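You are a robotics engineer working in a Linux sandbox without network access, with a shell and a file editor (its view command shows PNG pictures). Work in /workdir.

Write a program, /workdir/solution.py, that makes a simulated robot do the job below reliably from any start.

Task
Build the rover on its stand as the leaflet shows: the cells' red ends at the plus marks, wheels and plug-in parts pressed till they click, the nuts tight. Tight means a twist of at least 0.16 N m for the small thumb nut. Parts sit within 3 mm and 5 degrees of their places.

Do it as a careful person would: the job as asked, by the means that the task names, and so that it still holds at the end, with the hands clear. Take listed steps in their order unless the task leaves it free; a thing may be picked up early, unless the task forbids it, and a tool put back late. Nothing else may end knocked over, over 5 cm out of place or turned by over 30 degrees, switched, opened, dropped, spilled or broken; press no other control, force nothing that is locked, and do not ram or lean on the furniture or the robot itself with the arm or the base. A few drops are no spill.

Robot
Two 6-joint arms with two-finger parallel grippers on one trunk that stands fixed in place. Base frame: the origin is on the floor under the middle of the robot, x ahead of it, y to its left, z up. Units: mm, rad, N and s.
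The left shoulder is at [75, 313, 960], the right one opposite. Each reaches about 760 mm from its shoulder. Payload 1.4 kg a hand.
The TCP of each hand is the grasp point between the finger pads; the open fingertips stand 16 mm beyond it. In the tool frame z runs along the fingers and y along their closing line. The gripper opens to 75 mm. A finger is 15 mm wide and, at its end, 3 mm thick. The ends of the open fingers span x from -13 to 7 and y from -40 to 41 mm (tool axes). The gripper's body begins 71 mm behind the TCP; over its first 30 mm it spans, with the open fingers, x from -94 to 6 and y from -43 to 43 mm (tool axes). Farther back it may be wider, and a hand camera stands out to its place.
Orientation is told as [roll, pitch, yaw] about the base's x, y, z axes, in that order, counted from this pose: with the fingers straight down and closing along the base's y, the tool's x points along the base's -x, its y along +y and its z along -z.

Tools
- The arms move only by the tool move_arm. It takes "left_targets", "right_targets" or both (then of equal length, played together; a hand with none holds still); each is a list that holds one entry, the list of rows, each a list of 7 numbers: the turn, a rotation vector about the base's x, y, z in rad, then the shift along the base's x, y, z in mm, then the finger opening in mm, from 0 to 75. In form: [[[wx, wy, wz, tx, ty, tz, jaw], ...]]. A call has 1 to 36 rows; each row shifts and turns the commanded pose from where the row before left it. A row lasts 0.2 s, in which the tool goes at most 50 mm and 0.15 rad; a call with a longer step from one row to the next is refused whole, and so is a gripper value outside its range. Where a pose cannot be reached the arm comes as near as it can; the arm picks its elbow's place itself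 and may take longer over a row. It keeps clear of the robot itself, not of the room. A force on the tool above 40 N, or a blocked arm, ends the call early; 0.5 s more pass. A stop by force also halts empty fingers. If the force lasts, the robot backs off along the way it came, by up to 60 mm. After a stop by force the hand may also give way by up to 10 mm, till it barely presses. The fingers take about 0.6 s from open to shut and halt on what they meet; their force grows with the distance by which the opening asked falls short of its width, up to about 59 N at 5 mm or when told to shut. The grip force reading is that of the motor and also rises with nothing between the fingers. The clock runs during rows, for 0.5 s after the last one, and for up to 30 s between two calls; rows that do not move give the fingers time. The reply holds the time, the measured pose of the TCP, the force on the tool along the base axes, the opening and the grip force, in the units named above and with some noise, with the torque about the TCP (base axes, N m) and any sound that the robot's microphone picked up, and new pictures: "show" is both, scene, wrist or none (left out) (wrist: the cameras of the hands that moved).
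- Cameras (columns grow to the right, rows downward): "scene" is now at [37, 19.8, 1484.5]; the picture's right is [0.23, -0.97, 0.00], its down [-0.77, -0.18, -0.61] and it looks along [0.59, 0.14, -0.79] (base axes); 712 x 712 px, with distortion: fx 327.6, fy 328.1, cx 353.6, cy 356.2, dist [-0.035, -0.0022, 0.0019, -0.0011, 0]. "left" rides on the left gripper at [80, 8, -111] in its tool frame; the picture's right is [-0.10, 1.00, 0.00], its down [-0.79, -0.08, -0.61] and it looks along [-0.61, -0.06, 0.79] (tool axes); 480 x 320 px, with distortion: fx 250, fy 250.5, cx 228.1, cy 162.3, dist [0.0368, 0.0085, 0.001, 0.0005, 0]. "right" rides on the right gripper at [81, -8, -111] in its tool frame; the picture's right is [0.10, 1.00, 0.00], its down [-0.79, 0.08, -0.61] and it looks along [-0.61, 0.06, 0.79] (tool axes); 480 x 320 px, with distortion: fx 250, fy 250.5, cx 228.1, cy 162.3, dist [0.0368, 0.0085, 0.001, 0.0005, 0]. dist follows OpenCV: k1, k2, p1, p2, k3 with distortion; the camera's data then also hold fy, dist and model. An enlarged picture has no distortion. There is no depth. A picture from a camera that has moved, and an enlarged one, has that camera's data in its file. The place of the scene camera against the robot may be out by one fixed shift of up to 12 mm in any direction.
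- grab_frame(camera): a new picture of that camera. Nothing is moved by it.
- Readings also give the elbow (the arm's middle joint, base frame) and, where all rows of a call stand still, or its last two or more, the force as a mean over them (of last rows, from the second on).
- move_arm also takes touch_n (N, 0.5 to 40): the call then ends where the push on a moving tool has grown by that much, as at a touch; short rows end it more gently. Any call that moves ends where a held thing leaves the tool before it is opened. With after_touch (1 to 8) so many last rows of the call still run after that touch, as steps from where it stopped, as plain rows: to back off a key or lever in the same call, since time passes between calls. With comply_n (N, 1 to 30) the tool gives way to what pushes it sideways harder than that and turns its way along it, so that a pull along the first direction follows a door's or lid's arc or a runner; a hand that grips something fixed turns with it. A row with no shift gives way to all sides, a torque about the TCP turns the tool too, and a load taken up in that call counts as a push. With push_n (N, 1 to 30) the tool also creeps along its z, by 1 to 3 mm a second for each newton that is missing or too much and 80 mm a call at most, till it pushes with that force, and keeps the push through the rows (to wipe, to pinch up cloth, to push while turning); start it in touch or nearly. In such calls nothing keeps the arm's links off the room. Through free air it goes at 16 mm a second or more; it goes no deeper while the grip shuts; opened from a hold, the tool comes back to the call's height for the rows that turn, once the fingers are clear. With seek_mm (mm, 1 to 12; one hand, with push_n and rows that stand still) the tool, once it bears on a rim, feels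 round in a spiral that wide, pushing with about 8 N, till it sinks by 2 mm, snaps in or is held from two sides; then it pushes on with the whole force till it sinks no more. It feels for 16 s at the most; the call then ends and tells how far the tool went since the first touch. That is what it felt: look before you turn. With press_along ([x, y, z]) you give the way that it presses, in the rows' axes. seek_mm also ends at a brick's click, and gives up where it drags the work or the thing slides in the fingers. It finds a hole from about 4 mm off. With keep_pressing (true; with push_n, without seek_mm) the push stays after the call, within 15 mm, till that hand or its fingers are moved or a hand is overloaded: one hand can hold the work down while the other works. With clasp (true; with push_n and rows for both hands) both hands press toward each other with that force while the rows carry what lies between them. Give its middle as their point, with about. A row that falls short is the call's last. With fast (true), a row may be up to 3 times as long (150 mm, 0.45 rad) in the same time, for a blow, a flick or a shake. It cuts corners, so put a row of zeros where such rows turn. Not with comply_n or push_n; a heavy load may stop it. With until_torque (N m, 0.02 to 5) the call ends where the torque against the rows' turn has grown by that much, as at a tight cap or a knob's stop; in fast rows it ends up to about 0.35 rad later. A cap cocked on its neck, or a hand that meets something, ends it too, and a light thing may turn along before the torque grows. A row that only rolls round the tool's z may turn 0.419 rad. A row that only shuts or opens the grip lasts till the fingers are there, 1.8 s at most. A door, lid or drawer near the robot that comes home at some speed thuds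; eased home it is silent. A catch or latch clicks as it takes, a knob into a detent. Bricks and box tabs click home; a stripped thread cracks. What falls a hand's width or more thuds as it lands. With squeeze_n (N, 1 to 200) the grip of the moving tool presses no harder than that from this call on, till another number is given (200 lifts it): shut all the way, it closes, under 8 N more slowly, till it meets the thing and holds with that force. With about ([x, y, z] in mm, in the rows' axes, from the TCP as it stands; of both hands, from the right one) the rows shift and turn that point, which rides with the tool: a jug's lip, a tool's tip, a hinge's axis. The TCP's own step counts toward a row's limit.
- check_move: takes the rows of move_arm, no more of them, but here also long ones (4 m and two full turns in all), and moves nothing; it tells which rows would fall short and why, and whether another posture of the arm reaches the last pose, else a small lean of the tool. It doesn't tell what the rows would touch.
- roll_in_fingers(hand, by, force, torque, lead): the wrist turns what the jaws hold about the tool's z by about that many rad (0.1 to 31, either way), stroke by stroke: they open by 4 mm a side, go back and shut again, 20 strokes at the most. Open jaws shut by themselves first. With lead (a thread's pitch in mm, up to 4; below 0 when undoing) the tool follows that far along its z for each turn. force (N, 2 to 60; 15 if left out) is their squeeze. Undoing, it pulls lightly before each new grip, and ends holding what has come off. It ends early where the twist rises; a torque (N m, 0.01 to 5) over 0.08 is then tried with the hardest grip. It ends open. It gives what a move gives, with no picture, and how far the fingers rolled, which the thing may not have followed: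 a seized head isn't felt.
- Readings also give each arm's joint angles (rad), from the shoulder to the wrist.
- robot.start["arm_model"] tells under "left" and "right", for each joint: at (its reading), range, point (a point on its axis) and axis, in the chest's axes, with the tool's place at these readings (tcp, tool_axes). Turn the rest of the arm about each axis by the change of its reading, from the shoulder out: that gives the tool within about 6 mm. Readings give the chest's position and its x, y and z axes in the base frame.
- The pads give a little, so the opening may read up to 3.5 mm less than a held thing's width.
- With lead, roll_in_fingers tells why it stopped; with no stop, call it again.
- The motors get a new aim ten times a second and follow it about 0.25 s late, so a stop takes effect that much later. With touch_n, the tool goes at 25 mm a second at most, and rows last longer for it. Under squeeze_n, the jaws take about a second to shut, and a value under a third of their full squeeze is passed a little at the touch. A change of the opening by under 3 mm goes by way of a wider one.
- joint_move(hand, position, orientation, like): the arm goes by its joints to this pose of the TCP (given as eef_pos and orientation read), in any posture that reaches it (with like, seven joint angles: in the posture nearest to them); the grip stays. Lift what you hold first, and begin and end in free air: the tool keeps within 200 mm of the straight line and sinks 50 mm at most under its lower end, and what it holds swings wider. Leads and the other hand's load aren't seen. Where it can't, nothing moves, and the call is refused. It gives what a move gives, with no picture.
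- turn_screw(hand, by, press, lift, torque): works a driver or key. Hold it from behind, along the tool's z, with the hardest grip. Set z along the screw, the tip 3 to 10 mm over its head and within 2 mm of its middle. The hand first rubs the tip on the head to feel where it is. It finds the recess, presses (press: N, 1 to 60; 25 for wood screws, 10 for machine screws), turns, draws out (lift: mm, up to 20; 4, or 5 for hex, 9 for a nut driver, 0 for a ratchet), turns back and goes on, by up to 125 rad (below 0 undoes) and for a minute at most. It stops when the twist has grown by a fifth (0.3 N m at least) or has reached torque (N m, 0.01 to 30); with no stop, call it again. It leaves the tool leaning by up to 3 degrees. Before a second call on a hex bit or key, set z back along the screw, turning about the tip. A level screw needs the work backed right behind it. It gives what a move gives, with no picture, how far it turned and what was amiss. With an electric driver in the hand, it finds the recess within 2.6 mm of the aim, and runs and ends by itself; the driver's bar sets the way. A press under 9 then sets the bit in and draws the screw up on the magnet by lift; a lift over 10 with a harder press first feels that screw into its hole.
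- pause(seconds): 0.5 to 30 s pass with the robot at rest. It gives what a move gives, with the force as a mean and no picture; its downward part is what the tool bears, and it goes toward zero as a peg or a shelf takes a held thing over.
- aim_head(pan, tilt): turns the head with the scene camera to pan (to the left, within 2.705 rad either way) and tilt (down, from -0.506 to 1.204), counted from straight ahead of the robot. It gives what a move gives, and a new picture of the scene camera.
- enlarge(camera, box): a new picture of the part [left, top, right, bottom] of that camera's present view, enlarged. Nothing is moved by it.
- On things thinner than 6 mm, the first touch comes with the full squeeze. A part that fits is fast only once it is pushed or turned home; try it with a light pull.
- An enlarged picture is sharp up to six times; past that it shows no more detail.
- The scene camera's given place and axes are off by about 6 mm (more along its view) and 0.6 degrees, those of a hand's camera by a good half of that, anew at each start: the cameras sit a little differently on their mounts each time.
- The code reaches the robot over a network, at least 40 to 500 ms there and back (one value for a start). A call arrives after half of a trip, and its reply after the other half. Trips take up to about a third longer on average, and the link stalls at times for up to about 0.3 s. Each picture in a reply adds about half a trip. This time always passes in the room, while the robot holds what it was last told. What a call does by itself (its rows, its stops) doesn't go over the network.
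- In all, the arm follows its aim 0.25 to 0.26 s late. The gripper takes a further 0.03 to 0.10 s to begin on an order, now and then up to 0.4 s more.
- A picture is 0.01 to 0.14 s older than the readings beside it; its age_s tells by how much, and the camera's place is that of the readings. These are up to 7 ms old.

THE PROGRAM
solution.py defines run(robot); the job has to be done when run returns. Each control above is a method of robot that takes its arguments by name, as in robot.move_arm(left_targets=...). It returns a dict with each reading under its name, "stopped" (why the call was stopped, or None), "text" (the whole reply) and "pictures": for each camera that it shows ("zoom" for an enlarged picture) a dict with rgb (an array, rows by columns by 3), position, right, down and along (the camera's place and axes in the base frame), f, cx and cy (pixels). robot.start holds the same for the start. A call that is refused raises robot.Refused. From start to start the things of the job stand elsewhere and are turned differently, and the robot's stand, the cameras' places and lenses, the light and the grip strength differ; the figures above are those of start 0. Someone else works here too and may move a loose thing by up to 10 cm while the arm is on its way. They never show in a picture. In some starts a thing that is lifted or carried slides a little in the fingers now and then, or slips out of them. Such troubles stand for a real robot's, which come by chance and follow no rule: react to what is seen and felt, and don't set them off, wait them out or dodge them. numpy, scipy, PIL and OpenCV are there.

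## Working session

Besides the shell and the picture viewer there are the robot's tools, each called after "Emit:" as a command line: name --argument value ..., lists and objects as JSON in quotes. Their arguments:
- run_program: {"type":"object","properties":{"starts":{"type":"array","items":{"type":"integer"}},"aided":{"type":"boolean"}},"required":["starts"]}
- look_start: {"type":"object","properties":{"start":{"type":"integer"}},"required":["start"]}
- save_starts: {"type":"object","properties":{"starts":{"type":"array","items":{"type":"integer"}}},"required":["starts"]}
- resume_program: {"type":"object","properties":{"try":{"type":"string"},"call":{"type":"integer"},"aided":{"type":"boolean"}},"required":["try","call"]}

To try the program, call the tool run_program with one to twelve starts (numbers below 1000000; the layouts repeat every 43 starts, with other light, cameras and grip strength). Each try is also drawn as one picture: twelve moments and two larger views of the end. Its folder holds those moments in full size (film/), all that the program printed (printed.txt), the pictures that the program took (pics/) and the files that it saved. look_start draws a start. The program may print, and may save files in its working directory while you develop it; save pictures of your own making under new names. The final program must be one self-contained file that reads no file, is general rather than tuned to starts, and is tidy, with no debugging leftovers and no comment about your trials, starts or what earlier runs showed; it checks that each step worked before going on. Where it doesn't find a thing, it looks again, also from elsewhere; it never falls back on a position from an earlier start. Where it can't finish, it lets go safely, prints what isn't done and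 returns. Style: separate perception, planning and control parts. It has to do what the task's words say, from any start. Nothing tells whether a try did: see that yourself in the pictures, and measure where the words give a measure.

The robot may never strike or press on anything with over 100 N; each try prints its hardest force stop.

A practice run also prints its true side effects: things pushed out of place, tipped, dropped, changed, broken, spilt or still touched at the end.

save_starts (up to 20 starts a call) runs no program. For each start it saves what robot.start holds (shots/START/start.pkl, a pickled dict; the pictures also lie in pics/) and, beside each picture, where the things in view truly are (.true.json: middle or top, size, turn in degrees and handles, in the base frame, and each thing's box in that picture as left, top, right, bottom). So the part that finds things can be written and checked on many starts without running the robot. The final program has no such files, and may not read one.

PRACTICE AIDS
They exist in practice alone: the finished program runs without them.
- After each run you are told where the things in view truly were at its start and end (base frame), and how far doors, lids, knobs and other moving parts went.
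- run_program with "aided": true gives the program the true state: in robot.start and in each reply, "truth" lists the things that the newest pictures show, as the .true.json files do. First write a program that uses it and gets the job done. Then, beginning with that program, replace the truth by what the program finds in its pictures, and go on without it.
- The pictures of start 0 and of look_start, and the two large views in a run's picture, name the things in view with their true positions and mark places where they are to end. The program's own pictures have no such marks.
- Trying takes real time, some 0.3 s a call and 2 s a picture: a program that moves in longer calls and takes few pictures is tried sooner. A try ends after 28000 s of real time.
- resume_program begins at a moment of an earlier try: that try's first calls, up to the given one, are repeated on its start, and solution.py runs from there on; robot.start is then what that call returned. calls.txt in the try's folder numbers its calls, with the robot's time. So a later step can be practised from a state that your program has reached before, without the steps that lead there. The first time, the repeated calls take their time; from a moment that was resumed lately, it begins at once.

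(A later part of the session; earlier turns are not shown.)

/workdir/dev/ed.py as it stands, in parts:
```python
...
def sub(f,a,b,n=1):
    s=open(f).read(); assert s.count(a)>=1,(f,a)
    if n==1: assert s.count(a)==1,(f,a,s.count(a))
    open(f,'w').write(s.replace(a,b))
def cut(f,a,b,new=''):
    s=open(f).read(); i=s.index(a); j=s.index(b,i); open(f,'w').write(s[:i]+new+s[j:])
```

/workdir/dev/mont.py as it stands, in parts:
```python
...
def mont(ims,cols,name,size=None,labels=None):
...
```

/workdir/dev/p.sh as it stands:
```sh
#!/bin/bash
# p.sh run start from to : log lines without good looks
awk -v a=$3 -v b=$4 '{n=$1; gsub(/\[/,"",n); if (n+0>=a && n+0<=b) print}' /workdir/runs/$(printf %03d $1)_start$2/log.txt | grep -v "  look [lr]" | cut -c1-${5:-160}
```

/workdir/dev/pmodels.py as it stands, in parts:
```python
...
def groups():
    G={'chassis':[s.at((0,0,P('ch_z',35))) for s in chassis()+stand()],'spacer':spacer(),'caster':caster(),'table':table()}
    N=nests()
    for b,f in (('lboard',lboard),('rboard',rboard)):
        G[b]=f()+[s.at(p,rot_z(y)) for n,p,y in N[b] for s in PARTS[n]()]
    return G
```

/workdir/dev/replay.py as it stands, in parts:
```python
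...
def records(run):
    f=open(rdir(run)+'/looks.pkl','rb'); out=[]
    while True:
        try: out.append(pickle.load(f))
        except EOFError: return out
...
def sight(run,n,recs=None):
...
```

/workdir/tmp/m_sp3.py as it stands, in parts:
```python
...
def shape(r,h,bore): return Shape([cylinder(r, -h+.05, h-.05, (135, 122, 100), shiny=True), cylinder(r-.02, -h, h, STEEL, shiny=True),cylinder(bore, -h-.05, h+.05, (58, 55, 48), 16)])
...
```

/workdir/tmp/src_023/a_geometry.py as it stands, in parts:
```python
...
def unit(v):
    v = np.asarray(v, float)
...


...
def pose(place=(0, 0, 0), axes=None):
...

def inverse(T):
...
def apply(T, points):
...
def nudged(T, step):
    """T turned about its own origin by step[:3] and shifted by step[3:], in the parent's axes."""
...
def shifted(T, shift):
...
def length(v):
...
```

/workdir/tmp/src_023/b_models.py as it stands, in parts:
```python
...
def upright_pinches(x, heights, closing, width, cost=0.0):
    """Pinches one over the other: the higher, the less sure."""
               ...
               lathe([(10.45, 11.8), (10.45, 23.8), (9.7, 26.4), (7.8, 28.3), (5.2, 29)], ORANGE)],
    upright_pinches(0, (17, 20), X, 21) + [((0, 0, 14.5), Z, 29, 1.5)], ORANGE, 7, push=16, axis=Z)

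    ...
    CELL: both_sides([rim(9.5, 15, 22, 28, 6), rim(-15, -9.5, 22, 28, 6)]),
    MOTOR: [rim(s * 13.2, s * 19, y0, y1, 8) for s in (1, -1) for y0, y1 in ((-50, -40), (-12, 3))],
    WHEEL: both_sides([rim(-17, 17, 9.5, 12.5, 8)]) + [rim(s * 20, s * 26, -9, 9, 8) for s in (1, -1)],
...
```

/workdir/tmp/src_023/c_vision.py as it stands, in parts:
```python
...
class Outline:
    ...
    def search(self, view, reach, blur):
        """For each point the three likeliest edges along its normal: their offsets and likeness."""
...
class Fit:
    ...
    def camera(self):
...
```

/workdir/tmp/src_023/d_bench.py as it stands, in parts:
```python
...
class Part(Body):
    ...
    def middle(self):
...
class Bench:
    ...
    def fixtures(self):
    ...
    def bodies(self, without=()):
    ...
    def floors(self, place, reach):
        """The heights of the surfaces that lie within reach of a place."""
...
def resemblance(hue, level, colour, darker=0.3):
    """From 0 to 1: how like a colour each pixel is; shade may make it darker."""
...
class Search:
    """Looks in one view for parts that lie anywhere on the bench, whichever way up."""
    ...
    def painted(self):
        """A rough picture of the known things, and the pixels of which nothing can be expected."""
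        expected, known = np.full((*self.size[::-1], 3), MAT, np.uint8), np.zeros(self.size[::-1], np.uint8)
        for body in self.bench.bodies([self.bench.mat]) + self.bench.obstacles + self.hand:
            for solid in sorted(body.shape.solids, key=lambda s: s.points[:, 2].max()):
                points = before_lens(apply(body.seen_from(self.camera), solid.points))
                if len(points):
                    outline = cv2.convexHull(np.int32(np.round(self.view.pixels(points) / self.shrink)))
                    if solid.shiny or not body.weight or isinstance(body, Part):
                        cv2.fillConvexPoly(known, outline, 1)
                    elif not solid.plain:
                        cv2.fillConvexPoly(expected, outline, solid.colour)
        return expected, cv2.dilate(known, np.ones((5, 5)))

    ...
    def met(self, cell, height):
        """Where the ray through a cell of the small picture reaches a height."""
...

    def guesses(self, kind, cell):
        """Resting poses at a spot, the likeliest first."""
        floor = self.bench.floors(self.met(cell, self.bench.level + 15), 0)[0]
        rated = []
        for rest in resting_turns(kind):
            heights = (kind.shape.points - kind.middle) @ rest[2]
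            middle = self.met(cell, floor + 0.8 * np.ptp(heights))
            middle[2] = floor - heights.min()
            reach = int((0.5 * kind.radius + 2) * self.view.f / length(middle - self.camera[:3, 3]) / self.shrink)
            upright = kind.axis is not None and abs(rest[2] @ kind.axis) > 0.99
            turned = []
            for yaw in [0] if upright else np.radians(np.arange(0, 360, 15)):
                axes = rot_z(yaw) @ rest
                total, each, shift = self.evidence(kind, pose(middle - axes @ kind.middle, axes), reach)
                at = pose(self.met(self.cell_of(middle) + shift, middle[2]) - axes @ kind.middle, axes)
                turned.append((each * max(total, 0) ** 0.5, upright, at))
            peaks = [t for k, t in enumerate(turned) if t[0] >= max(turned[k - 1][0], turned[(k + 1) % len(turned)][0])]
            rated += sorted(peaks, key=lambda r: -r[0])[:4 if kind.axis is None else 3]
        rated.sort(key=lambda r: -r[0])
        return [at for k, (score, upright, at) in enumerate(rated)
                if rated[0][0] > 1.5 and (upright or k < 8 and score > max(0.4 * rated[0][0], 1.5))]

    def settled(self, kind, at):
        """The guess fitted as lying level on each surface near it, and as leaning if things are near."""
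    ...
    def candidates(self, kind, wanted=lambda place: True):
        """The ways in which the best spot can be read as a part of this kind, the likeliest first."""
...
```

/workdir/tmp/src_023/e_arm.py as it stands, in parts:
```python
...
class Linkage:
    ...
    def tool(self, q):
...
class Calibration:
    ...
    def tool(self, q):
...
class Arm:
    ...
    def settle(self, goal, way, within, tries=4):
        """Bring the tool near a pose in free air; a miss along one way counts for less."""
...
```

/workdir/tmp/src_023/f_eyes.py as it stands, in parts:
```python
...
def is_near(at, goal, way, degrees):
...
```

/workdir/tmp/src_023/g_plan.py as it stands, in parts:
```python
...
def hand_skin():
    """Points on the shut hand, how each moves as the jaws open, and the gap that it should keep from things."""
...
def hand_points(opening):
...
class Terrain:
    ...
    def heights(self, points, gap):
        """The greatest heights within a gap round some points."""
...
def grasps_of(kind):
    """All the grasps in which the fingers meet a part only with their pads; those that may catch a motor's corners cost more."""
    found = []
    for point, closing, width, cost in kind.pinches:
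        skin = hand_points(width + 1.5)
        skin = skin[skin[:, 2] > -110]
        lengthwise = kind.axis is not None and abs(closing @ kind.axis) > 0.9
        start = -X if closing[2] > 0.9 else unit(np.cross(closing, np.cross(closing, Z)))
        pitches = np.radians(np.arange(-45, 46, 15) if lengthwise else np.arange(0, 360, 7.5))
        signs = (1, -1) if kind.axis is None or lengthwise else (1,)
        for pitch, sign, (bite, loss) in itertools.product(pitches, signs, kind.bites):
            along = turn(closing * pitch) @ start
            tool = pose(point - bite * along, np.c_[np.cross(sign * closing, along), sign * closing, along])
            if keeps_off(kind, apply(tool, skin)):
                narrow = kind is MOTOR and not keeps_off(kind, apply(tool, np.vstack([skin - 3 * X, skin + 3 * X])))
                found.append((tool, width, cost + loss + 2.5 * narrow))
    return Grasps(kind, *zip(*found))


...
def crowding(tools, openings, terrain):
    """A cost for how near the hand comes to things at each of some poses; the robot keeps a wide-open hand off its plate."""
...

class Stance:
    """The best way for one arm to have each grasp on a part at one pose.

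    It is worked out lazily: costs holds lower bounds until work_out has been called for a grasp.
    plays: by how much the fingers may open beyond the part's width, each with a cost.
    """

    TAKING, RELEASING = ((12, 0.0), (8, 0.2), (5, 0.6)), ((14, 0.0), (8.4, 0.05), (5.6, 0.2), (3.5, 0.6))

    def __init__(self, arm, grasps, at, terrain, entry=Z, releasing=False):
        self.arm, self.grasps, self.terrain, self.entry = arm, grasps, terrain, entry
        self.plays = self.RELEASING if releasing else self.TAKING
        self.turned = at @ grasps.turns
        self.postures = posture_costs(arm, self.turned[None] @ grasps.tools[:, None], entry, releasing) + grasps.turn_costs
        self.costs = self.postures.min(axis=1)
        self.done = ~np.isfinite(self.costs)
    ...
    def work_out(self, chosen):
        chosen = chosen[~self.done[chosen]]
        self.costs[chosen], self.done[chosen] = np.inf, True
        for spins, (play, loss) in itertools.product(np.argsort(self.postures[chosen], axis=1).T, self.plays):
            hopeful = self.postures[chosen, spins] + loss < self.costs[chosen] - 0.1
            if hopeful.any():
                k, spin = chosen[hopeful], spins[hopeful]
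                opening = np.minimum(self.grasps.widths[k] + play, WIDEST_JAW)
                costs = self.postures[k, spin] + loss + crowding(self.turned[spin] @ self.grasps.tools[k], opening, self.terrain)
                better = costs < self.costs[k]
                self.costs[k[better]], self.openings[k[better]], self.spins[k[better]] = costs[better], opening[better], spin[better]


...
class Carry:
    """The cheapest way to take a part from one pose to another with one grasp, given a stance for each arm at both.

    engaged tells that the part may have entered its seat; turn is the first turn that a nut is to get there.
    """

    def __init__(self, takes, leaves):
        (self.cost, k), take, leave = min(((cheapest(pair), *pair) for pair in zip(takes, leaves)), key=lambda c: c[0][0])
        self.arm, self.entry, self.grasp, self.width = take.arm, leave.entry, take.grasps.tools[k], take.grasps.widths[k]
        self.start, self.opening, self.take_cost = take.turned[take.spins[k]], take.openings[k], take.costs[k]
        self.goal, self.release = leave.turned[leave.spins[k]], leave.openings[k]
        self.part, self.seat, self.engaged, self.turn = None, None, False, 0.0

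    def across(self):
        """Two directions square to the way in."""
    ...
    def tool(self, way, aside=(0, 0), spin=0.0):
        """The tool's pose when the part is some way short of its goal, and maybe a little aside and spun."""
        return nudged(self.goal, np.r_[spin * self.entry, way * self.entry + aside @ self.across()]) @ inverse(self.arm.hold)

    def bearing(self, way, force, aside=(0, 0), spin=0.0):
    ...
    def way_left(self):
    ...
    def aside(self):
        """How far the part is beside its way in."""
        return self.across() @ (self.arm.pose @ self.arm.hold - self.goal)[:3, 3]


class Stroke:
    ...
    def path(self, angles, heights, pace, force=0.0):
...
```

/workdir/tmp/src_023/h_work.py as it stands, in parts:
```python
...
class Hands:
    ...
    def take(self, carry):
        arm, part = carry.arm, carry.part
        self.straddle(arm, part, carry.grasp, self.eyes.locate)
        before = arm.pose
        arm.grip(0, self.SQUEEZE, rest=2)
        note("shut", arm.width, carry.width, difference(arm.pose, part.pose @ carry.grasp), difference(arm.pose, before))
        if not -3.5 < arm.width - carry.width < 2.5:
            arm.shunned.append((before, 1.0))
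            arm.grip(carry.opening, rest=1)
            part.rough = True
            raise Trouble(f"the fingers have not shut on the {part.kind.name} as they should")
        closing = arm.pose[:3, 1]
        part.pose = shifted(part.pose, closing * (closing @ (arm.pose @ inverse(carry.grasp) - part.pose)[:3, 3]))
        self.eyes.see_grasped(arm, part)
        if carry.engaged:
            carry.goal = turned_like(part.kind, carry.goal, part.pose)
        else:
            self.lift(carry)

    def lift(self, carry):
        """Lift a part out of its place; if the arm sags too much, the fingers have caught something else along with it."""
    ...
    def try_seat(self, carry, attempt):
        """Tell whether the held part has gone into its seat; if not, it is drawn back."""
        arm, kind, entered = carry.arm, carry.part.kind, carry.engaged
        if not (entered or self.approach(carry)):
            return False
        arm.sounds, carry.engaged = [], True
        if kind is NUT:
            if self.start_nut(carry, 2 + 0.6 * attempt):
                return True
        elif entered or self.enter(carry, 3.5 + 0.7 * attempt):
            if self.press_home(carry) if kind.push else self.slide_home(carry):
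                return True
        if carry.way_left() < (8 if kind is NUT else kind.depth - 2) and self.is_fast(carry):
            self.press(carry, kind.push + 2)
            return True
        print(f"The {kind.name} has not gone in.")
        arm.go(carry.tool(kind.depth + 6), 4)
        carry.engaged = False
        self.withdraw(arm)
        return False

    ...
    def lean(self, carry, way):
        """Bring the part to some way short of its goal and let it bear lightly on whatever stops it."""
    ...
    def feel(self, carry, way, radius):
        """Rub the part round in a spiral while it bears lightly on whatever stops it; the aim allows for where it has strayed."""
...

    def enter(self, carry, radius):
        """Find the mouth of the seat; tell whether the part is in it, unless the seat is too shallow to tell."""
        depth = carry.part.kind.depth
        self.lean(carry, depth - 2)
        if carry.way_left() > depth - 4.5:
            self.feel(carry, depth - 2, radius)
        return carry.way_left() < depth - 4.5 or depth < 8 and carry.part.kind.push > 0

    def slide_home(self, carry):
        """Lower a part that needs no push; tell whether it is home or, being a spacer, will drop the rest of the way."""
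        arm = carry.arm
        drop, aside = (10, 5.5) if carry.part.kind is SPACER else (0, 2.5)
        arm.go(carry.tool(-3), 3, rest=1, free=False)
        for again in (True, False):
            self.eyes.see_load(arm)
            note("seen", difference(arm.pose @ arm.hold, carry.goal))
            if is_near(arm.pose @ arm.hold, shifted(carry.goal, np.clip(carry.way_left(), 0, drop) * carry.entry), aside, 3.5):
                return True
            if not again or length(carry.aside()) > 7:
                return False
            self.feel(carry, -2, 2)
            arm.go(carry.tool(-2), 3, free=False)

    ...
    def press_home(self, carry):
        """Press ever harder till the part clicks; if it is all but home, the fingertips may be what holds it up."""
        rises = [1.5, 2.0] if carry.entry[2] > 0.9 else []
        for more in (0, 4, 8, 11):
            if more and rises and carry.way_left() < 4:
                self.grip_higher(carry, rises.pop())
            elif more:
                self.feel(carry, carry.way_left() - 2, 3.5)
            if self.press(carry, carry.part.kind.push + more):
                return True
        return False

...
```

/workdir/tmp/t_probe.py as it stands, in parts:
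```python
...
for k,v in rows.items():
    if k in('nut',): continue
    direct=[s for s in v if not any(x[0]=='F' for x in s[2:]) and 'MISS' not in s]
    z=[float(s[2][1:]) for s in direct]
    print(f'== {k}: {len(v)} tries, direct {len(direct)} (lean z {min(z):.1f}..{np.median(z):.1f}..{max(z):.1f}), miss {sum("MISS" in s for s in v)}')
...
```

View /workdir/tmp/ov.png

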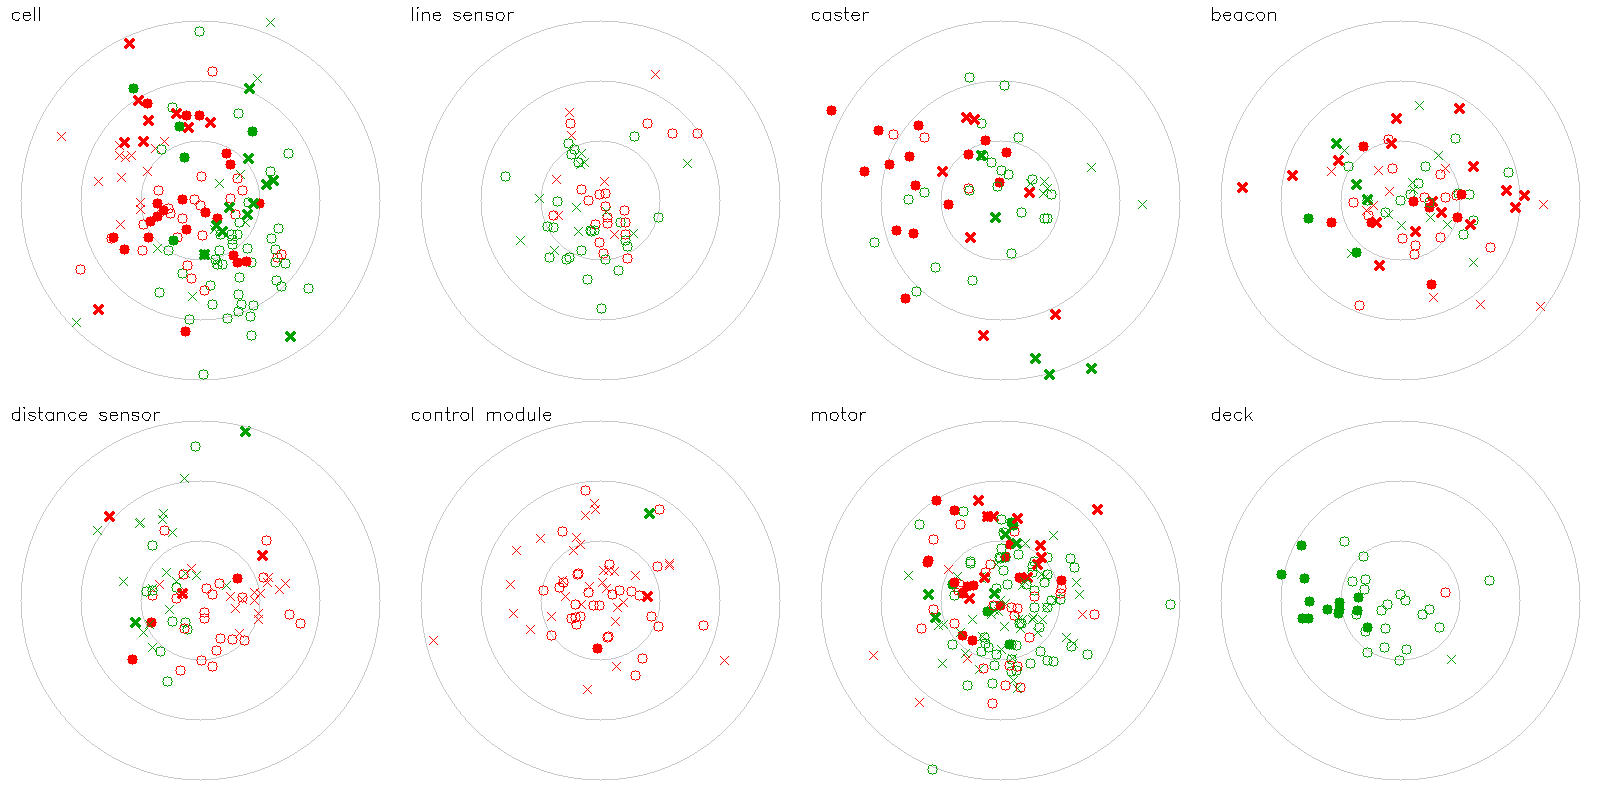

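```bash
cd /workdir && sed -i "s/if k in('nut',): continue/if k not in('control module','wheel','motor','spacer'): continue/; s/z=\[float(s\[2\]\[1:\]) for s in direct\]/z=[float(s[2][1:]) for s in direct] or [0]/; s/if k in ('beacon'.*/if 1:/" tmp/t_probe.py && python3 tmp/t_probe.py 22 23 | grep -v "023/25:[2-6].* MISS" | cut -c1-100
```

```text
== motor: 78 tries, direct 32 (lean z 0.8..4.7..6.0), miss 30
    022/15:217 v30 L9.5 F2.1 S0.8
    022/18:307 v74 L7.1 F0.0 S-0.7
    022/44:241 v44 L8.9 F9.8 MISS
    022/44:253 v44 L9.6 F3.1 S0.8
    022/47:219 v29 L7.9 F8.0 MISS
    022/47:235 v29 L9.2 F8.5 MISS
    022/47:250 v29 L8.6 F7.8 MISS
    022/47:329 v41 L9.3 F3.6 S-0.5
    022/7:216 v86 L8.6 F3.2 S2.4
    022/8:199 v29 L7.7 F8.1 MISS
    022/8:213 v29 L7.2 F7.3 MISS
    022/8:228 v29 L7.2 F7.7 MISS
    022/8:244 v29 L7.6 F6.6 MISS
    022/8:328 v59 L7.2 F3.1 S-0.6
    023/20:205 v44 L9.7 F9.8 MISS
    023/22:170 v29 L7.2 F7.5 MISS
    023/22:183 v29 L7.9 F7.5 MISS
    023/22:199 v29 L7.5 F7.2 MISS
    023/22:213 v29 L7.6 F7.1 MISS
    023/23:166 v44 L7.7 F1.8 S0.4
    023/24:267 v59 L8.9 F2.7 S0.5
    023/45:200 v29 L10.4 F0.3 S0.9
    023/50:222 v86 L8.6 F4.7 S3.6 F3.9 S3.1 MISS
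    023/50:242 v86 L5.5 S2.5 F2.7 S2.3
    023/50:279 v74 L6.3 S2.5 F-0.5 S1.0
    023/58:206 v30 L11.1 F3.6 S0.8
    023/61:236 v81 L10.8 F3.4 S2.1
    023/62:224 v81 L5.7 S-2.3 F-2.2 S-2.2
    023/62:316 v81 L6.5 F1.2 S0.4
    023/97:199 v44 L10.5 F5.3 S0.2
== wheel: 49 tries, direct 36 (lean z -1.8..0.0..2.1), miss 1
    022/17:446 v52 L1.5 F1.5 * P-0.3
    022/18:338 v74 L1.6 F-0.9 * P0.1
    022/44:286 v52 L-0.3 F-1.0 * P-0.2
    022/44:318 v52 L0.5 F0.9 * P-0.8
    022/47:393 v37 L-1.1 F-1.5 MISS
    022/54:294 v37 L-1.1 F0.8 * P0.5
    023/20:279 v52 L0.3 F0.4 * P0.6
    023/21:304 v52 L-1.5 F0.1 * P-0.6
    023/23:227 v52 L-0.7 F-0.8 * P0.2
    023/23:258 v52 L-0.4 F0.7 * P-0.2
    023/24:297 v37 L-0.4 F-1.2 * P-1.8
    023/58:295 v52 L0.6 F-0.3 * P-1.8
    023/61:299 v74 L-0.0 F-1.3 * P-0.5
== spacer: 79 tries, direct 53 (lean z 30.2..32.7..34.9), miss 9
    022/15:427 v14 L40.7 F40.2 MISS
    022/15:438 v14 L36.3 F40.7 MISS
    022/15:449 v14 L40.4 F39.1 MISS
    022/15:461 v14 L36.0 F32.9 S14.7 F1.7 S1.1
    022/17:535 v59 L38.4 F38.7 MISS
    022/17:555 v59 L36.7 F36.6 MISS
    022/18:404 v14 L40.8 F30.1 S1.8 F1.6 S1.8
    022/18:463 v14 L39.5 F33.9 S29.8 F13.2 S12.9 MISS
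    022/18:484 v14 L39.3 F40.9 MISS
    022/18:498 v14 L39.2 F39.3 MISS
    022/18:509 v14 L38.9 F32.4 S1.5
    022/18:600 v74 L35.6 F29.3 S2.2
    022/19:336 v14 L36.8 F33.5 S0.7
    022/2:386 v22 L40.8 F33.2 S2.3
    022/7:343 v14 L35.4 F33.0 S1.3
    022/8:481 v86 L39.5 F28.5 S1.9
    023/21:421 v81 L35.7 F34.0 S-0.3
    023/22:408 v14 L37.8 F33.7 S-0.1
    023/22:444 v81 L36.1 F29.5 S1.8
    023/23:353 v86 L35.7 F33.3 S-3.0
    023/24:361 v22 L35.5 F31.4 S-0.3
    023/25:813 v74 L38.1 F33.2 S-0.0
    023/25:937 v74 L39.0 F28.8 S0.7
    023/50:374 v15 L35.1 F33.6 S-0.0
    023/58:417 v14 L37.3 F36.1 MISS
    023/97:358 v52 L35.8 F30.1 S-1.0
== control module: 20 tries, direct 0 (lean z 0.0..0.0..0.0), miss 0
    022/15:855 v60 L6.9 F6.3 * P1.6
    022/16:737 v37 L4.6 F4.8 * P0.0
    022/17:1000 v52 L5.5 F5.3 * P1.8
    022/18:1106 v81 L6.3 F5.6 * P0.3
    022/2:795 v37 L5.4 F5.2 * P1.4
    022/44:889 v44 L5.3 F4.8 * P1.1
    022/47:962 v37 L6.1 F5.9 * P1.2
    022/7:833 v81 L5.6 F5.2 * P-0.4 P0.9 re1.8 P1.1 re3.4 P1.9 F0.3 P1.9 P0.4
    022/8:952 v37 L3.2 F3.7 * P-0.6
    023/20:741 v37 L5.4 F5.5 * P0.8
    023/21:820 v37 L4.6 F5.1 * P-0.1
    023/23:756 v37 L5.7 F6.0 * P0.8
    023/24:823 v29 L5.3 F4.9 * P-0.2
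    023/25:1359 v67 L5.6 F5.2 * P1.0
    023/45:791 v37 L4.8 F5.0 * P0.0
    023/50:861 v74 L5.5 F5.5 * P-0.2
    023/58:800 v60 L6.3 F6.3 * P0.5
    023/61:940 v81 L6.0 F5.6 P5.5 F5.2 P3.8 re3.7 * P-0.6
    023/62:908 v74 L4.9 F4.8 * P-0.1
    023/97:825 v37 L4.8 F5.0 * P0.8
```

```bash
cd /workdir && dev/p.sh 23 22 145 290 130 | grep -vE "hold|locate|ready"; grep -h "carry.*motor" runs/022_start47/log.txt runs/022_start8/log.txt | cut -c1-120; python3 dev/replay.py both 23/22 169 22/47 218 22/8 198
```

```text
145 left <0.1 -0.6 0.0 | -0.4 -0.2 -0.4> 0.97 65
145 === caster OK t 234 cpu 16 real 332
145 carry left motor right cost 9.2 w25 +12 +8 (28, -18, 29, 0.32) (28, -17, 29, 0.31) from [488.  65. 769.]
155 down <-0.2 0.0 -0.2 | 0.8 -0.2 -0.8>
156 shut 26.30 25 <0.2 -0.2 -0.1 | 2.8 1.6 3.4> <0.4 -0.2 0.1 | 2.0 1.8 4.2>
158 grasped <-0.2 -0.5 -0.3 | -1.1 0.6 0.2> 0.49 240
159 lifted 7.95
170 probe 0.96 <-0.6 0.2 -0.2 | -0.3 -0.4 7.2> 11
171 felt <-0.2 0.4 0.0 | -0.3 0.5 7.5>
173 !! The motor has not gone in.
183 probe 0.96 <-0.1 -0.1 -0.1 | -0.7 0.2 7.9> 11
184 felt <0.0 0.3 0.2 | -0.8 0.8 7.5>
186 !! The motor has not gone in.
199 probe 0.96 <-0.0 -0.0 -0.1 | -0.3 -0.5 7.5> 11
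200 felt <0.0 0.5 0.1 | -1.4 0.1 7.2>
202 !! The motor has not gone in.
213 probe 0.97 <-0.3 0.1 0.1 | -1.4 -0.0 7.6> 11
214 felt <-0.4 0.6 0.2 | -1.4 0.0 7.1>
216 !! The motor has not gone in.
222   slid? <0.3 0.1 0.1 | 0.0 -0.4 0.1> 0.56 <4.1 0.2 -1.7 | -1.0 -0.8 -3.0> 0.71
229 left <-0.7 -0.4 0.5 | 0.5 1.4 -0.6> 0.42 253
229 carry left motor right cost 4.7 w25 +12 +4 (22, 0, 74, 0.29) (22, 0, 74, 0.15) from [ 379. -297.  769.]
240 down <0.1 -0.1 0.1 | 0.7 0.9 0.6>
241 shut 24.30 25 <0.1 0.1 -0.1 | 0.3 0.5 -0.2> <-0.1 0.3 -0.3 | -0.4 -0.4 -0.8>
243 grasped <0.2 -1.0 0.1 | 0.1 -0.1 -0.9> 0.84 152
   [244 move_arm ] stopped in row 6 (right hand): the held thing left the tool
244 !! left motor: the motor has slipped
254 found motor [379.8 -279.6 769.5] 1.00 True 1.63
254 carry left motor right cost 5.2 w25 +12 +6 (10, 10, 48, 0.32) (9, 9, 50, 0.12) from [ 380. -297.  769.]
264 down <0.1 -0.1 0.0 | 1.8 -0.4 0.0>
266 shut 23.80 25 <0.1 -0.1 0.0 | 0.4 -0.1 0.0> <-0.0 0.1 0.1 | -0.4 0.0 -0.1>
268 grasped <0.7 -0.4 0.9 | 0.7 -0.2 -0.3> 0.81 238
269 lifted 1.20
280 probe 1.05 <-0.3 0.3 -0.2 | -0.2 -0.5 5.5> 11
283 seen <-0.3 0.2 -0.2 | 0.3 1.2 0.9>
287 left <0.7 0.5 -0.4 | 0.4 0.6 0.0> 0.93 250
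287 === left motor OK t 472 cpu 31 real 786
287 carry right motor right cost 1.0 w25 +12 +14 (22, 0, 74, 0.31) (22, 0, 74, 0.2) from [ 365. -536.  759.]
188 carry left motor right cost 6.5 w25 +12 +8 (28, -17, 29, 0.32) (28, -17, 29, 0.32) from [471. 128. 769.]
269 carry left motor left cost 14.0 w25 +12 +12 (32, -2, 20, 0.29) (36, -16, 17, 0.26) from [505. 111. 777.] -> [376. 35
296 carry left motor left cost 5.6 w25 +12 +8 (13, -13, 51, 0.32) (25, 23, 41, 0.26) from [376. 358. 767.]
302 carry left motor left cost 7.9 w25 +5 +8 (25, 25, 42, 0.31) (25, 23, 41, 0.25) from [376. 364. 758.]
337 carry right motor right cost 0.2 w25 +12 +8 (14, 0, 37, 0.31) (14, 0, 37, 0.31) from [ 307. -256.  769.]
174 carry left motor right cost 6.8 w25 +12 +8 (28, -18, 29, 0.32) (28, -17, 29, 0.31) from [510.  84. 768.]
266 carry left motor right cost 1.6 w25 +12 +8 (7, 0, 59, 0.32) (7, 0, 59, 0.19) from [ 373. -302.  768.]
299 carry right motor right cost 3.0 w25 +8 +14 (37, -36, 39, 0.26) (7, 0, 59, 0.32) from [509.  82. 777.]
```

View /workdir/tmp/ov.png

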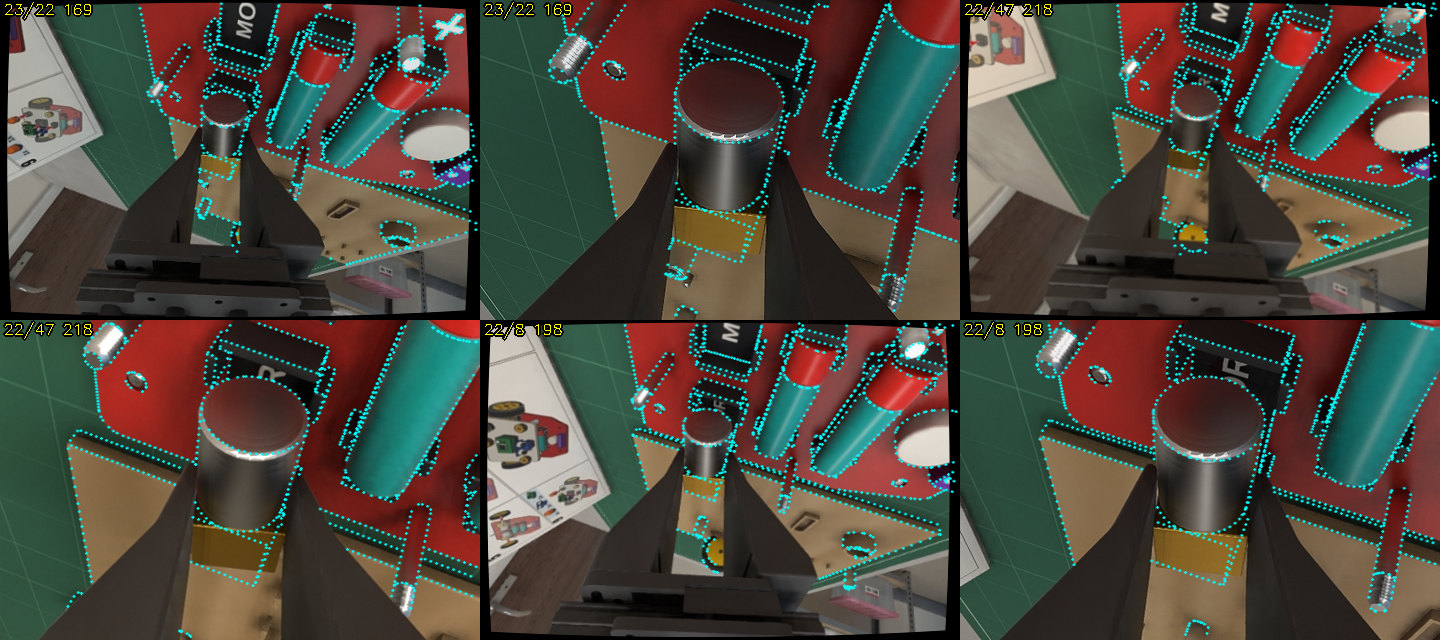

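```bash
cd /workdir && cat > tmp/t_take.py <<'EOF'
import re,glob,sys,collections,numpy as np
st=collections.defaultdict(lambda:[0,[]]); shut=collections.defaultdict(list); lift=collections.defaultdict(list)
for f in sorted(sum((glob.glob(f'runs/{int(r):03d}_start*/log.txt') for r in sys.argv[1:]),[])):
    tag=f[6:8]+'/'+f.split('start')[1].split('/')[0]
    for l in open(f):
        m=re.match(r'\d+ carry (.*?) (left|right) cost \S+ w\d+ \+(\d+)',l)
        if m: kind=re.sub(r'^(rear|front|left|right) ','',m.group(1)); play=int(m.group(3)); first=True
        if ' down <' in l and first: st[play][0]+=1; first=False
        if re.search('do not get round|not shut on',l): st[play][1].append(tag+':'+l.split()[0]+kind)
        m=re.match(r'(\d+) shut (\S+) (\S+) <.*?\| (\S+) (\S+) (\S+)> <.*?\| (\S+) (\S+) (\S+)>',l)
        if m: v=list(map(float,m.groups()[1:])); shut[kind].append((v[0]-v[1],v[4],np.linalg.norm(v[2:5]),np.linalg.norm(v[5:8]),tag+':'+m.group(1)))
        m=re.match(r'(\d+) lifted (\S+)',l)
        if m: lift[kind].append(float(m.group(2)))
for k,v in sorted(st.items()): print('play',k,v)
for k,v in shut.items():
    a=np.array([x[:4] for x in v]); print(k,len(v),'dw',np.percentile(a[:,0],[0,10,50,90,100]).round(1),'dz',np.percentile(a[:,1],[0,10,50,90,100]).round(1),'miss',np.percentile(a[:,2],[50,90,100]).round(1),'lift',np.percentile(lift[k],[0,50,100]).round(1))
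    print('     ',[(x[4],round(x[0],1),x[1]) for x in v if x[2]>3.5])
EOF
python3 tmp/t_take.py 21 22 23; dev/p.sh 23 97 255 274 170; grep -E "^27[0-5] " runs/023_start97/trace.txt | cut -c1-220; dev/p.sh 23 62 235 262 150
```

```text
play 5 [8, ['21/0:253motor', '23/97:687distance sensor']]
play 8 [26, ['21/0:238motor']]
play 12 [671, ['21/1:112line sensor', '21/1:150line sensor', '21/10:860nut', '22/17:213line sensor', '22/19:710nut', '23/62:248motor', '23/62:261motor']]
cell 74 dw [-1.6 -1.4 -1.2 -1.  -0.9] dz [-2.6 -1.4 -0.4  0.6  1.3] miss [1.1 2.  3.7] lift [-1.1  0.2  5. ]
      [('23/22:67', -1.1, -2.6)]
line sensor 44 dw [-26.5  -1.3  -0.9  -0.6  -0.5] dz [-2.1 -1.8 -0.6  1.  12. ] miss [ 1.4  2.3 15.2] lift [-0.6  0.8  2.5]
      [('22/17:212', -26.5, 12.0)]
caster 43 dw [-2.6 -2.3 -1.8 -1.5 -1.3] dz [-2.5 -1.9 -0.2  1.7  5.4] miss [1.5 2.8 6. ] lift [-1.4  1.2  3.2]
      [('22/15:143', -1.4, 5.4), ('23/22:127', -2.5, 4.1)]
motor 97 dw [-1.3 -0.8 -0.4 -0.1  7.9] dz [-4.3 -1.3 -0.2  1.2  7.6] miss [1.1 2.5 7.7] lift [-0.   2.1  8. ]
      [('21/0:237', 2.7, 3.9), ('21/0:252', 2.6, 4.3), ('21/10:210', -0.9, 7.6), ('22/2:168', -0.4, -4.3), ('22/47:202', 0.8, 5.4), ('22/8:188', 1.5, 3.4), ('23/22:156', 1.3, 3.4)]
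wheel 70 dw [-2.  -1.3 -1.1 -0.8 -0.7] dz [-2.8 -2.  -0.7  0.2  1.3] miss [1.2 2.3 2.9] lift [-0.9  0.7  2.4]
      []
spacer 130 dw [-1.9 -1.2 -0.7 -0.1  0.3] dz [-4.6 -1.8 -0.4  1.1  2.8] miss [1.4 2.5 4.8] lift [-1.3  1.   2.6]
      [('21/9:351', 0.1, -3.4), ('22/15:348', -0.3, -4.6)]
deck 34 dw [-0.8 -0.6 -0.1  0.1  0.3] dz [-2.9 -1.1 -0.2  1.   1.2] miss [1.1 1.8 3.8] lift [2.2 4.9 6.9]
      [('21/10:605', 0.2, -2.9)]
nut 109 dw [-22.5  -1.1  -0.8  -0.6  -0.3] dz [-2.6 -0.9 -0.2  0.6  2.7] miss [1.  1.7 2.8] lift [-0.8  0.6  2.3]
      []
beacon 34 dw [-3.  -2.4 -1.3 -0.2 -0.1] dz [-3.3 -1.9 -0.3  1.8  6.2] miss [1.4 3.7 6.4] lift [-3.   1.4  4.8]
      [('21/10:928', -2.0, 3.6), ('21/4:917', -0.2, -3.3), ('22/7:758', -0.5, -3.3), ('23/22:842', -2.6, 6.2)]
distance sensor 32 dw [-1.  -0.9 -0.6 -0.3 -0.2] dz [-3.4 -1.7 -0.3  0.5  3.7] miss [1.2 2.9 4. ] lift [0.  1.3 4. ]
      [('21/11:1210', -0.9, -3.4), ('22/54:745', -0.6, 3.7)]
control module 35 dw [-1.4 -1.2 -0.8  0.6  0.7] dz [-3.1 -1.8 -0.5  1.   1.2] miss [1.3 2.4 3.8] lift [-0.4  1.2  2.8]
      [('22/54:772', 0.5, -3.1)]
257   look FAILED r <1.6 -2.7 0.0 | 4.1 3.7 10.5> 0.47 1482
260 hold <0.0 0.2 0.1 | 0.1 -0.0 -0.1> 0.77 255
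263 hold <-0.0 -0.1 -0.0 | 0.0 0.0 -0.1> 0.78 252
264 ready <0.1 -0.2 0.3 | 0.1 -0.1 0.5>
265 probe 0.89 <0.8 -0.3 0.2 | -0.2 -3.3 -0.5> 11
   [266 move_arm ] heard: snap
266 pushed 10 <0.6 -0.6 0.1 | 1.4 2.0 0.5>
270   look FAILED r <2.8 -3.8 0.2 | 3.1 3.6 16.5> 0.50 1701
273 left <1.1 -0.0 -0.6 | -0.9 1.2 -0.6> 0.69 266
273 === right wheel OK t 333 cpu 30 real 534
273 carry rear spacer left cost 0.0 w13 +12 +14 (0, 0, 51, 0.32) (0, 0, 52, 0.24) from [489. 299. 765.]
   [274 move_arm ] stopped in row 18 (right hand): the arm was blocked
274 !! rear spacer: the right arm was stopped: stopped in row 18 (right hand): the arm was blocked; the commanded pose is now the measured one
274 carry rear spacer left cost 0.0 w13 +12 +14 (6, 0, 45, 0.31) (7, 0, 44, 0.32) from [415. 334. 765.]
271 t333.4 r rows 1 sum [0, 0, 0, 0, 0, 0] jaw 0 pos [463.8, -15.7, 830.8] ori [0.122, -0.16, 1.57] F [4.9, 2.9, -0.4] w 69.8
274 t340.2 r rows 18 sum [-0.2, 0.03, -1.58, -235.67, -463.62, 187.49] jaw 70 pos [234.6, -476.3, 1017.6] ori [-0.023, -0.01, 0.004] F [-0.7, 0.7, -1.0] w 69.8
275 t341.8 r rows 1 sum [0.03, 0.01, -0.0, -4.48, -4.02, 1.36] jaw 70 pos [230.1, -481.2, 1020.0] ori [-0.003, -0.003, -0.007] F [-2.2, 1.9, -1.7] w 69.8
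235 left <1.3 -0.3 -0.0 | 0.4 0.3 0.1> 0.93 214
235 === left motor OK t 311 cpu 24 real 467
235 carry right motor right cost 2.4 w25 +12 +14 (22, 0, 74, 0.28) (22, 0, 74, 0.16) from [ 395. -200.  766.]
241 locate motor <0.2 0.1 0.0 | -0.1 -0.1 0.2> True [0.95] 137
244 locate motor <-0.3 0.0 -0.8 | -0.7 0.1 0.1> True [0.90] 142
246 down <-0.0 -0.0 -0.3 | 0.1 -0.0 -0.2>
247 shut 32.90 25 <0.0 -0.1 -0.3 | 0.4 -0.0 -0.1> <0.1 -0.1 -0.0 | 0.3 0.0 0.1>
248 !! right motor: the fingers have not shut on the motor as they should
249 carry right motor right cost 4.2 w25 +12 +14 (22, 0, 74, 0.28) (22, 0, 74, 0.17) from [ 394. -201.  766.]
254 locate motor <0.3 0.1 0.9 | 0.7 -0.1 -0.2> True [0.90 0.92 0.89 0.89 0.79] 140
257 locate motor <0.2 -0.1 -0.6 | -0.5 0.0 0.1> True [0.89] 148
259 down <-0.0 0.1 0.2 | -0.7 -0.1 0.6>
260 shut 32.80 25 <0.0 -0.2 0.2 | 0.2 -0.5 0.3> <0.0 -0.4 -0.0 | 0.9 -0.4 -0.3>
261 !! right motor: the fingers have not shut on the motor as they should
262 carry right motor right cost 5.7 w25 +12 +12 (0, 0, 52, 0.32) (0, 0, 52, 0.32) from [ 394. -201.  766.] -> [ 358. -432.  756.]
```

```bash
cd /workdir && cat dev/ed.py && cat > tmp/e1.py <<'EOF'
import sys; sys.path.insert(0,'dev')
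from ed import *
sub(B,"MOTOR: [rim(s * 13.2, s * 19, y0, y1, 8)","MOTOR: [rim(s * 13.2, s * 17, y0, y1, 10.6)")
sub(B,"upright_pinches(0, (17, 20), X, 21)","upright_pinches(0, (15, 17.5, 20), X, 21)")
sub(G,"cost + loss + 2.5 * narrow","cost + loss + 7 * narrow")
sub(G,"((12, 0.0), (8, 0.2), (5, 0.6)), ((14","((12, 0.0), (8, 0.3), (5, 1.8)), ((14")
sub(G,'''class Stance:
    """The best''','''def snagging(tools, widths, terrain):
    """A cost for how near the ends of the shut fingers come to things at each of some poses."""
    ends = hand_points(widths)[:, hand_skin()[0][:, 2] > -20] @ np.swapaxes(tools[:, :3, :3], 1, 2) + tools[:, None, :3, 3]
    return np.interp((ends[..., 2] - terrain.heights(ends, 1)).min(axis=1), (-1.5, 0, 1.2), (10, 2.5, 0))


class Stance:
    """The best''')
sub(G,'''                opening = np.minimum(self.grasps.widths[k] + play, WIDEST_JAW)
                costs = self.postures[k, spin] + loss + crowding(self.turned[spin] @ self.grasps.tools[k], opening, self.terrain)
''','''                tools, widths = self.turned[spin] @ self.grasps.tools[k], self.grasps.widths[k]
                opening = np.minimum(widths + play, WIDEST_JAW)
                costs = self.postures[k, spin] + loss + crowding(tools, opening, self.terrain) + snagging(tools, widths, self.terrain)
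''')
sub(G,'''    engaged tells that the part may have entered its seat; turn is the first turn that a nut is to get there.
''','''    engaged tells that the part may have entered its seat, and spot how far beside the goal that is being sought.
    turn is the first turn that a nut is to get there.
''')
sub(G,"self.part, self.seat, self.engaged, self.turn = None, None, False, 0.0","self.part, self.seat, self.engaged, self.spot, self.turn = None, None, False, np.zeros(2), 0.0")
sub(G,'''        return nudged(self.goal, np.r_[spin * self.entry, way * self.entry + aside @ self.across()]) @ inverse(self.arm.hold)
''','''        shift = way * self.entry + (self.spot + aside) @ self.across()
        return nudged(self.goal, np.r_[spin * self.entry, shift]) @ inverse(self.arm.hold)

    def spots(self, pace):
        """Where to seek the seat; sight is least sure along the camera's view."""
        x, y = unit(self.across() @ (self.goal - self.arm.pose @ self.arm.mount)[:3, 3])
        return pace * np.array([(0, 0), (1, 0), (-1, 0), (0, 1), (0, -1), (2, 0), (-2, 0), (0, 0)]) @ [[x, y], [-y, x]]
''')
sub(G,'''        return self.across() @ (self.arm.pose @ self.arm.hold - self.goal)[:3, 3]
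''','''        return self.across() @ (self.arm.pose @ self.arm.hold - self.goal)[:3, 3] - self.spot
''')
sub(H,'''        if not -3.5 < arm.width - carry.width < 2.5:
''','''        if not -3.5 < arm.width - carry.width < 2.5 or (arm.pose - part.pose @ carry.grasp)[2, 3] > 3.2:
''')
sub(H,"self.enter(carry, 3.5 + 0.7 * attempt)","self.enter(carry, (1.1 + 0.4 * attempt) * (1.6 if kind is SPACER else 1))")
sub(H,'''        arm.go(carry.tool(kind.depth + 6), 4)
        carry.engaged = False
''','''        arm.go(carry.tool(kind.depth + 6), 4)
        carry.engaged, carry.spot = False, np.zeros(2)
''')
cut(H,'''    def enter(self, carry, radius):''','''    def slide_home''','''    def enter(self, carry, pace):
        """Set the part down at one spot after another till it sinks into its seat; tell whether to go on with it.

        A short plug may be in without having sunk noticeably, and the module always is, so they are pressed in any case.
        """
        arm, kind = carry.arm, carry.part.kind
        rim = kind.depth
        for count, spot in enumerate(carry.spots(pace)[:1 if kind is MODULE else None]):
            if count:
                arm.go(carry.tool(rim + 3), 3)
                carry.spot = spot
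                arm.settle(carry.tool(rim + 3), carry.entry, 0.5)
            self.lean(carry, kind.depth - 2)
            if carry.way_left() > rim - 4.5:
                self.feel(carry, kind.depth - 2, 3.5)
            if carry.way_left() < rim - 4.5:
                return True
            rim = max(rim, min(carry.way_left(), kind.depth + 3))
        return kind.depth < 8 and kind.push > 0

''')
sub(H,'''            if more and rises and carry.way_left() < 4:
''','''            if more and carry.way_left() > carry.part.kind.depth - 1:
                break
            if more and rises and carry.way_left() < 4 and length(carry.aside()) < 3:
''')
EOF
python3 tmp/e1.py && sed -n '/    def enter/,/    def slide_home/p' src/h_work.py | tail -5; grep -n "def unit" -A3 src/a_geometry.py
```

```text
B,C,D,E,F,G,H=[f'/workdir/src/{n}.py' for n in('b_models','c_vision','d_bench','e_arm','f_eyes','g_plan','h_work')]
def sub(f,a,b,n=1):
    s=open(f).read(); assert s.count(a)>=1,(f,a)
    if n==1: assert s.count(a)==1,(f,a,s.count(a))
    open(f,'w').write(s.replace(a,b))
def cut(f,a,b,new=''):
    s=open(f).read(); i=s.index(a); j=s.index(b,i); open(f,'w').write(s[:i]+new+s[j:])
                return True
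            rim = max(rim, min(carry.way_left(), kind.depth + 3))
        return kind.depth < 8 and kind.push > 0

    def slide_home(self, carry):
17:def unit(v):
18-    v = np.asarray(v, float)
19-    return v / np.maximum(np.linalg.norm(v, axis=-1, keepdims=True), 1e-12)
20-
```

```bash
cd /workdir && cat > tmp/e2.py <<'EOF'
import sys; sys.path.insert(0,'dev')
from ed import *
sub(H,'''        """Lower a part that needs no push; tell whether it is home or, being a spacer, will drop the rest of the way."""
        arm = carry.arm
        drop, aside = (10, 5.5) if carry.part.kind is SPACER else (0, 2.5)
''','''        """Lower a part that needs no push; tell whether it is home or will drop the rest of the way."""
        arm = carry.arm
        drop, aside = {SPACER: (10, 5.5), MOTOR: (2.5, 2.5), DECK: (0, 2.5)}[carry.part.kind]
''')
sub(H,"is_near(arm.pose @ arm.hold, shifted(carry.goal, np.clip(carry.way_left(), 0, drop) * carry.entry), aside, 3.5)",
      "is_near(arm.pose @ arm.hold, carry.tool(np.clip(carry.way_left(), 0, drop)) @ arm.hold, aside, 3.5)")
sub(D,'''        for body in self.bench.bodies([self.bench.mat]) + self.bench.obstacles + self.hand:
''','''        parts = sorted(self.bench.parts, key=lambda p: apply(p.pose, p.shape.points)[:, 2].max())
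        for body in self.bench.fixtures()[1:] + parts + self.bench.obstacles + self.hand:
''')
sub(D,'''                    if solid.shiny or not body.weight or isinstance(body, Part):
''','''                    if solid is DECK.shape.solids[0] and body.seat:
                        cv2.fillConvexPoly(known, outline, 0)
                        cv2.fillConvexPoly(expected, outline, solid.colour)
                    elif solid.shiny or not body.weight or isinstance(body, Part):
''')
sub(D,'''    def guesses(self, kind, cell):
        """Resting poses at a spot, the likeliest first."""
        floor = self.bench.floors(self.met(cell, self.bench.level + 15), 0)[0]
        rated = []
''','''    def floor(self, cell):
        """The height of the surface on which a thing that shows at a cell lies."""
        heights = self.bench.floors(self.camera[:3, 3], np.inf)
        return next(h for h in heights if self.bench.floors(self.met(cell, h + 5), 0)[0] >= h)

    def guesses(self, kind, cell):
        """Resting poses at a spot, the likeliest first."""
        floor, rated = self.floor(cell), []
''')
EOF
python3 tmp/e2.py; cat > tmp/t_deck.py <<'EOF'
import sys,re; sys.path[:0]=['/workdir/dev','/workdir/src']
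from replay import *
run='23/22'; recs=records(run)
for n in [r['n'] for r in recs if r['what']=='look' and 890<r['n']<935]:
    s=sight(run,n,recs); s.bench.parts=[p for p in s.bench.parts if p.kind is not BEACON]
    c=Search(s.views[0],s.camera,s.bench,s.hand).candidates(BEACON)
    print(n,[(p.middle.round(),round(p.pose[2,2],2),p.level,round(p.merit,2)) for p in c[:2]])
EOF
python3 tmp/t_deck.py; sed -n 1,30p tmp/t_search.py; tail -3 tmp/new_s.txt tmp/new_h.txt
```

```text
893 []
904 []
906 []
908 []
911 []
913 []
916 [(array([ 501., -507.,  761.]), np.float64(1.0), True, np.float64(0.91))]
918 [(array([ 408., -601.,  761.]), np.float64(1.0), True, np.float64(0.86))]
921 []
923 []
927 [(array([ 414., -519.,  761.]), np.float64(1.0), True, np.float64(0.92))]
932 [(array([ 407., -574.,  761.]), np.float64(1.0), True, np.float64(0.97))]
import sys,time; sys.path[:0]=['/workdir/dev']
from replay import *
from fake import Fake
import d_bench
out=[]
quiet(lambda *a: out.append(f"{a[0][0]}:{a[1][:6]}({a[2][0]:.0f},{a[2][1]:.0f},{a[2][2]:.0f}|{a[3]:.1f},{a[4]:d}){a[5]:.2f}") if a[0] in('found','doubted') else None)
what=sys.argv[1]
if 's' in what:
  for s in (0,1,3,4,5,6,9,10,11,12,13,14):
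    fn=f'/workdir/tmp/sv_{s}.pkl'
    if not os.path.exists(fn):
        sv=Survey(Fake(f'21/{s}')); b,v=sv.run(); pickle.dump((rig.state(b),v,sv.camera),open(fn,'wb'))
    st,v,cam=pickle.load(open(fn,'rb')); b=bench_of(st); t=time.time(); out.clear()
    Search(v,cam,b).complete(); print(s,*out,f'{time.time()-t:.0f}s',flush=True)
if 'h' in what:
  for run,lo,hi in (('21/1',240,270),('21/1',375,400),('21/4',160,181),('21/11',28,49),('21/1',28,48)):
    recs=records(run)
    for r in recs:
        if r['what']=='look' and lo<=r['n']<=hi and r['part'] is None and r['ok']:
            s=sight(run,r['n'],recs); out.clear(); t=time.time()
            if s.bench.lacking(): Search(s.views[0],s.camera,s.bench,s.hand).complete(); print(run,r['n'],*out,f'{time.time()-t:.0f}s',flush=True)tail: option used in invalid context -- 3
```

```bash
cd /workdir && cat > tmp/t_deck2.py <<'EOF'
import sys,re; sys.path[:0]=['/workdir/dev','/workdir/src']
from replay import *
run='23/22'; recs=records(run); ims=[]
for n in (893,904,906):
    s=sight(run,n,recs); s.bench.parts=[p for p in s.bench.parts if p.kind is not BEACON]
    S=Search(s.views[0],s.camera,s.bench,s.hand); e,k=S.painted()
    odd=np.maximum(resemblance(S.hue,S.level,ORANGE,0.6)-S.explained,0)
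    g=lambda a: cv2.resize(np.repeat(np.uint8(255*np.clip(a,0,1))[...,None],3,2),(480,320))
    ims+=[s.views[0].image,g(S.explained),g(odd)]
    for c in S.spots(BEACON):
        print(n,c,S.floor(c),len(S.guesses(BEACON,c)),[round(p.merit,2) for at in S.guesses(BEACON,c) for _,p in S.settled(BEACON,at)])
mont(ims,3,'tmp/ov.png',(480,320),['']*9)
EOF
python3 tmp/t_deck2.py
```

```text
893 (np.int64(202), np.int64(151)) 815.0796632148642 0 []
893 (np.int64(205), np.int64(163)) 815.0796632148642 0 []
904 (np.int64(434), np.int64(208)) 746.6796632148643 4 [np.float64(0.47), np.float64(0.33), np.float64(0.32), np.float64(-0.08)]
904 (np.int64(444), np.int64(199)) 746.6796632148643 4 [np.float64(0.53), np.float64(0.59), np.float64(0.32), np.float64(-0.01)]
904 (np.int64(433), np.int64(190)) 815.0796632148642 0 []
```

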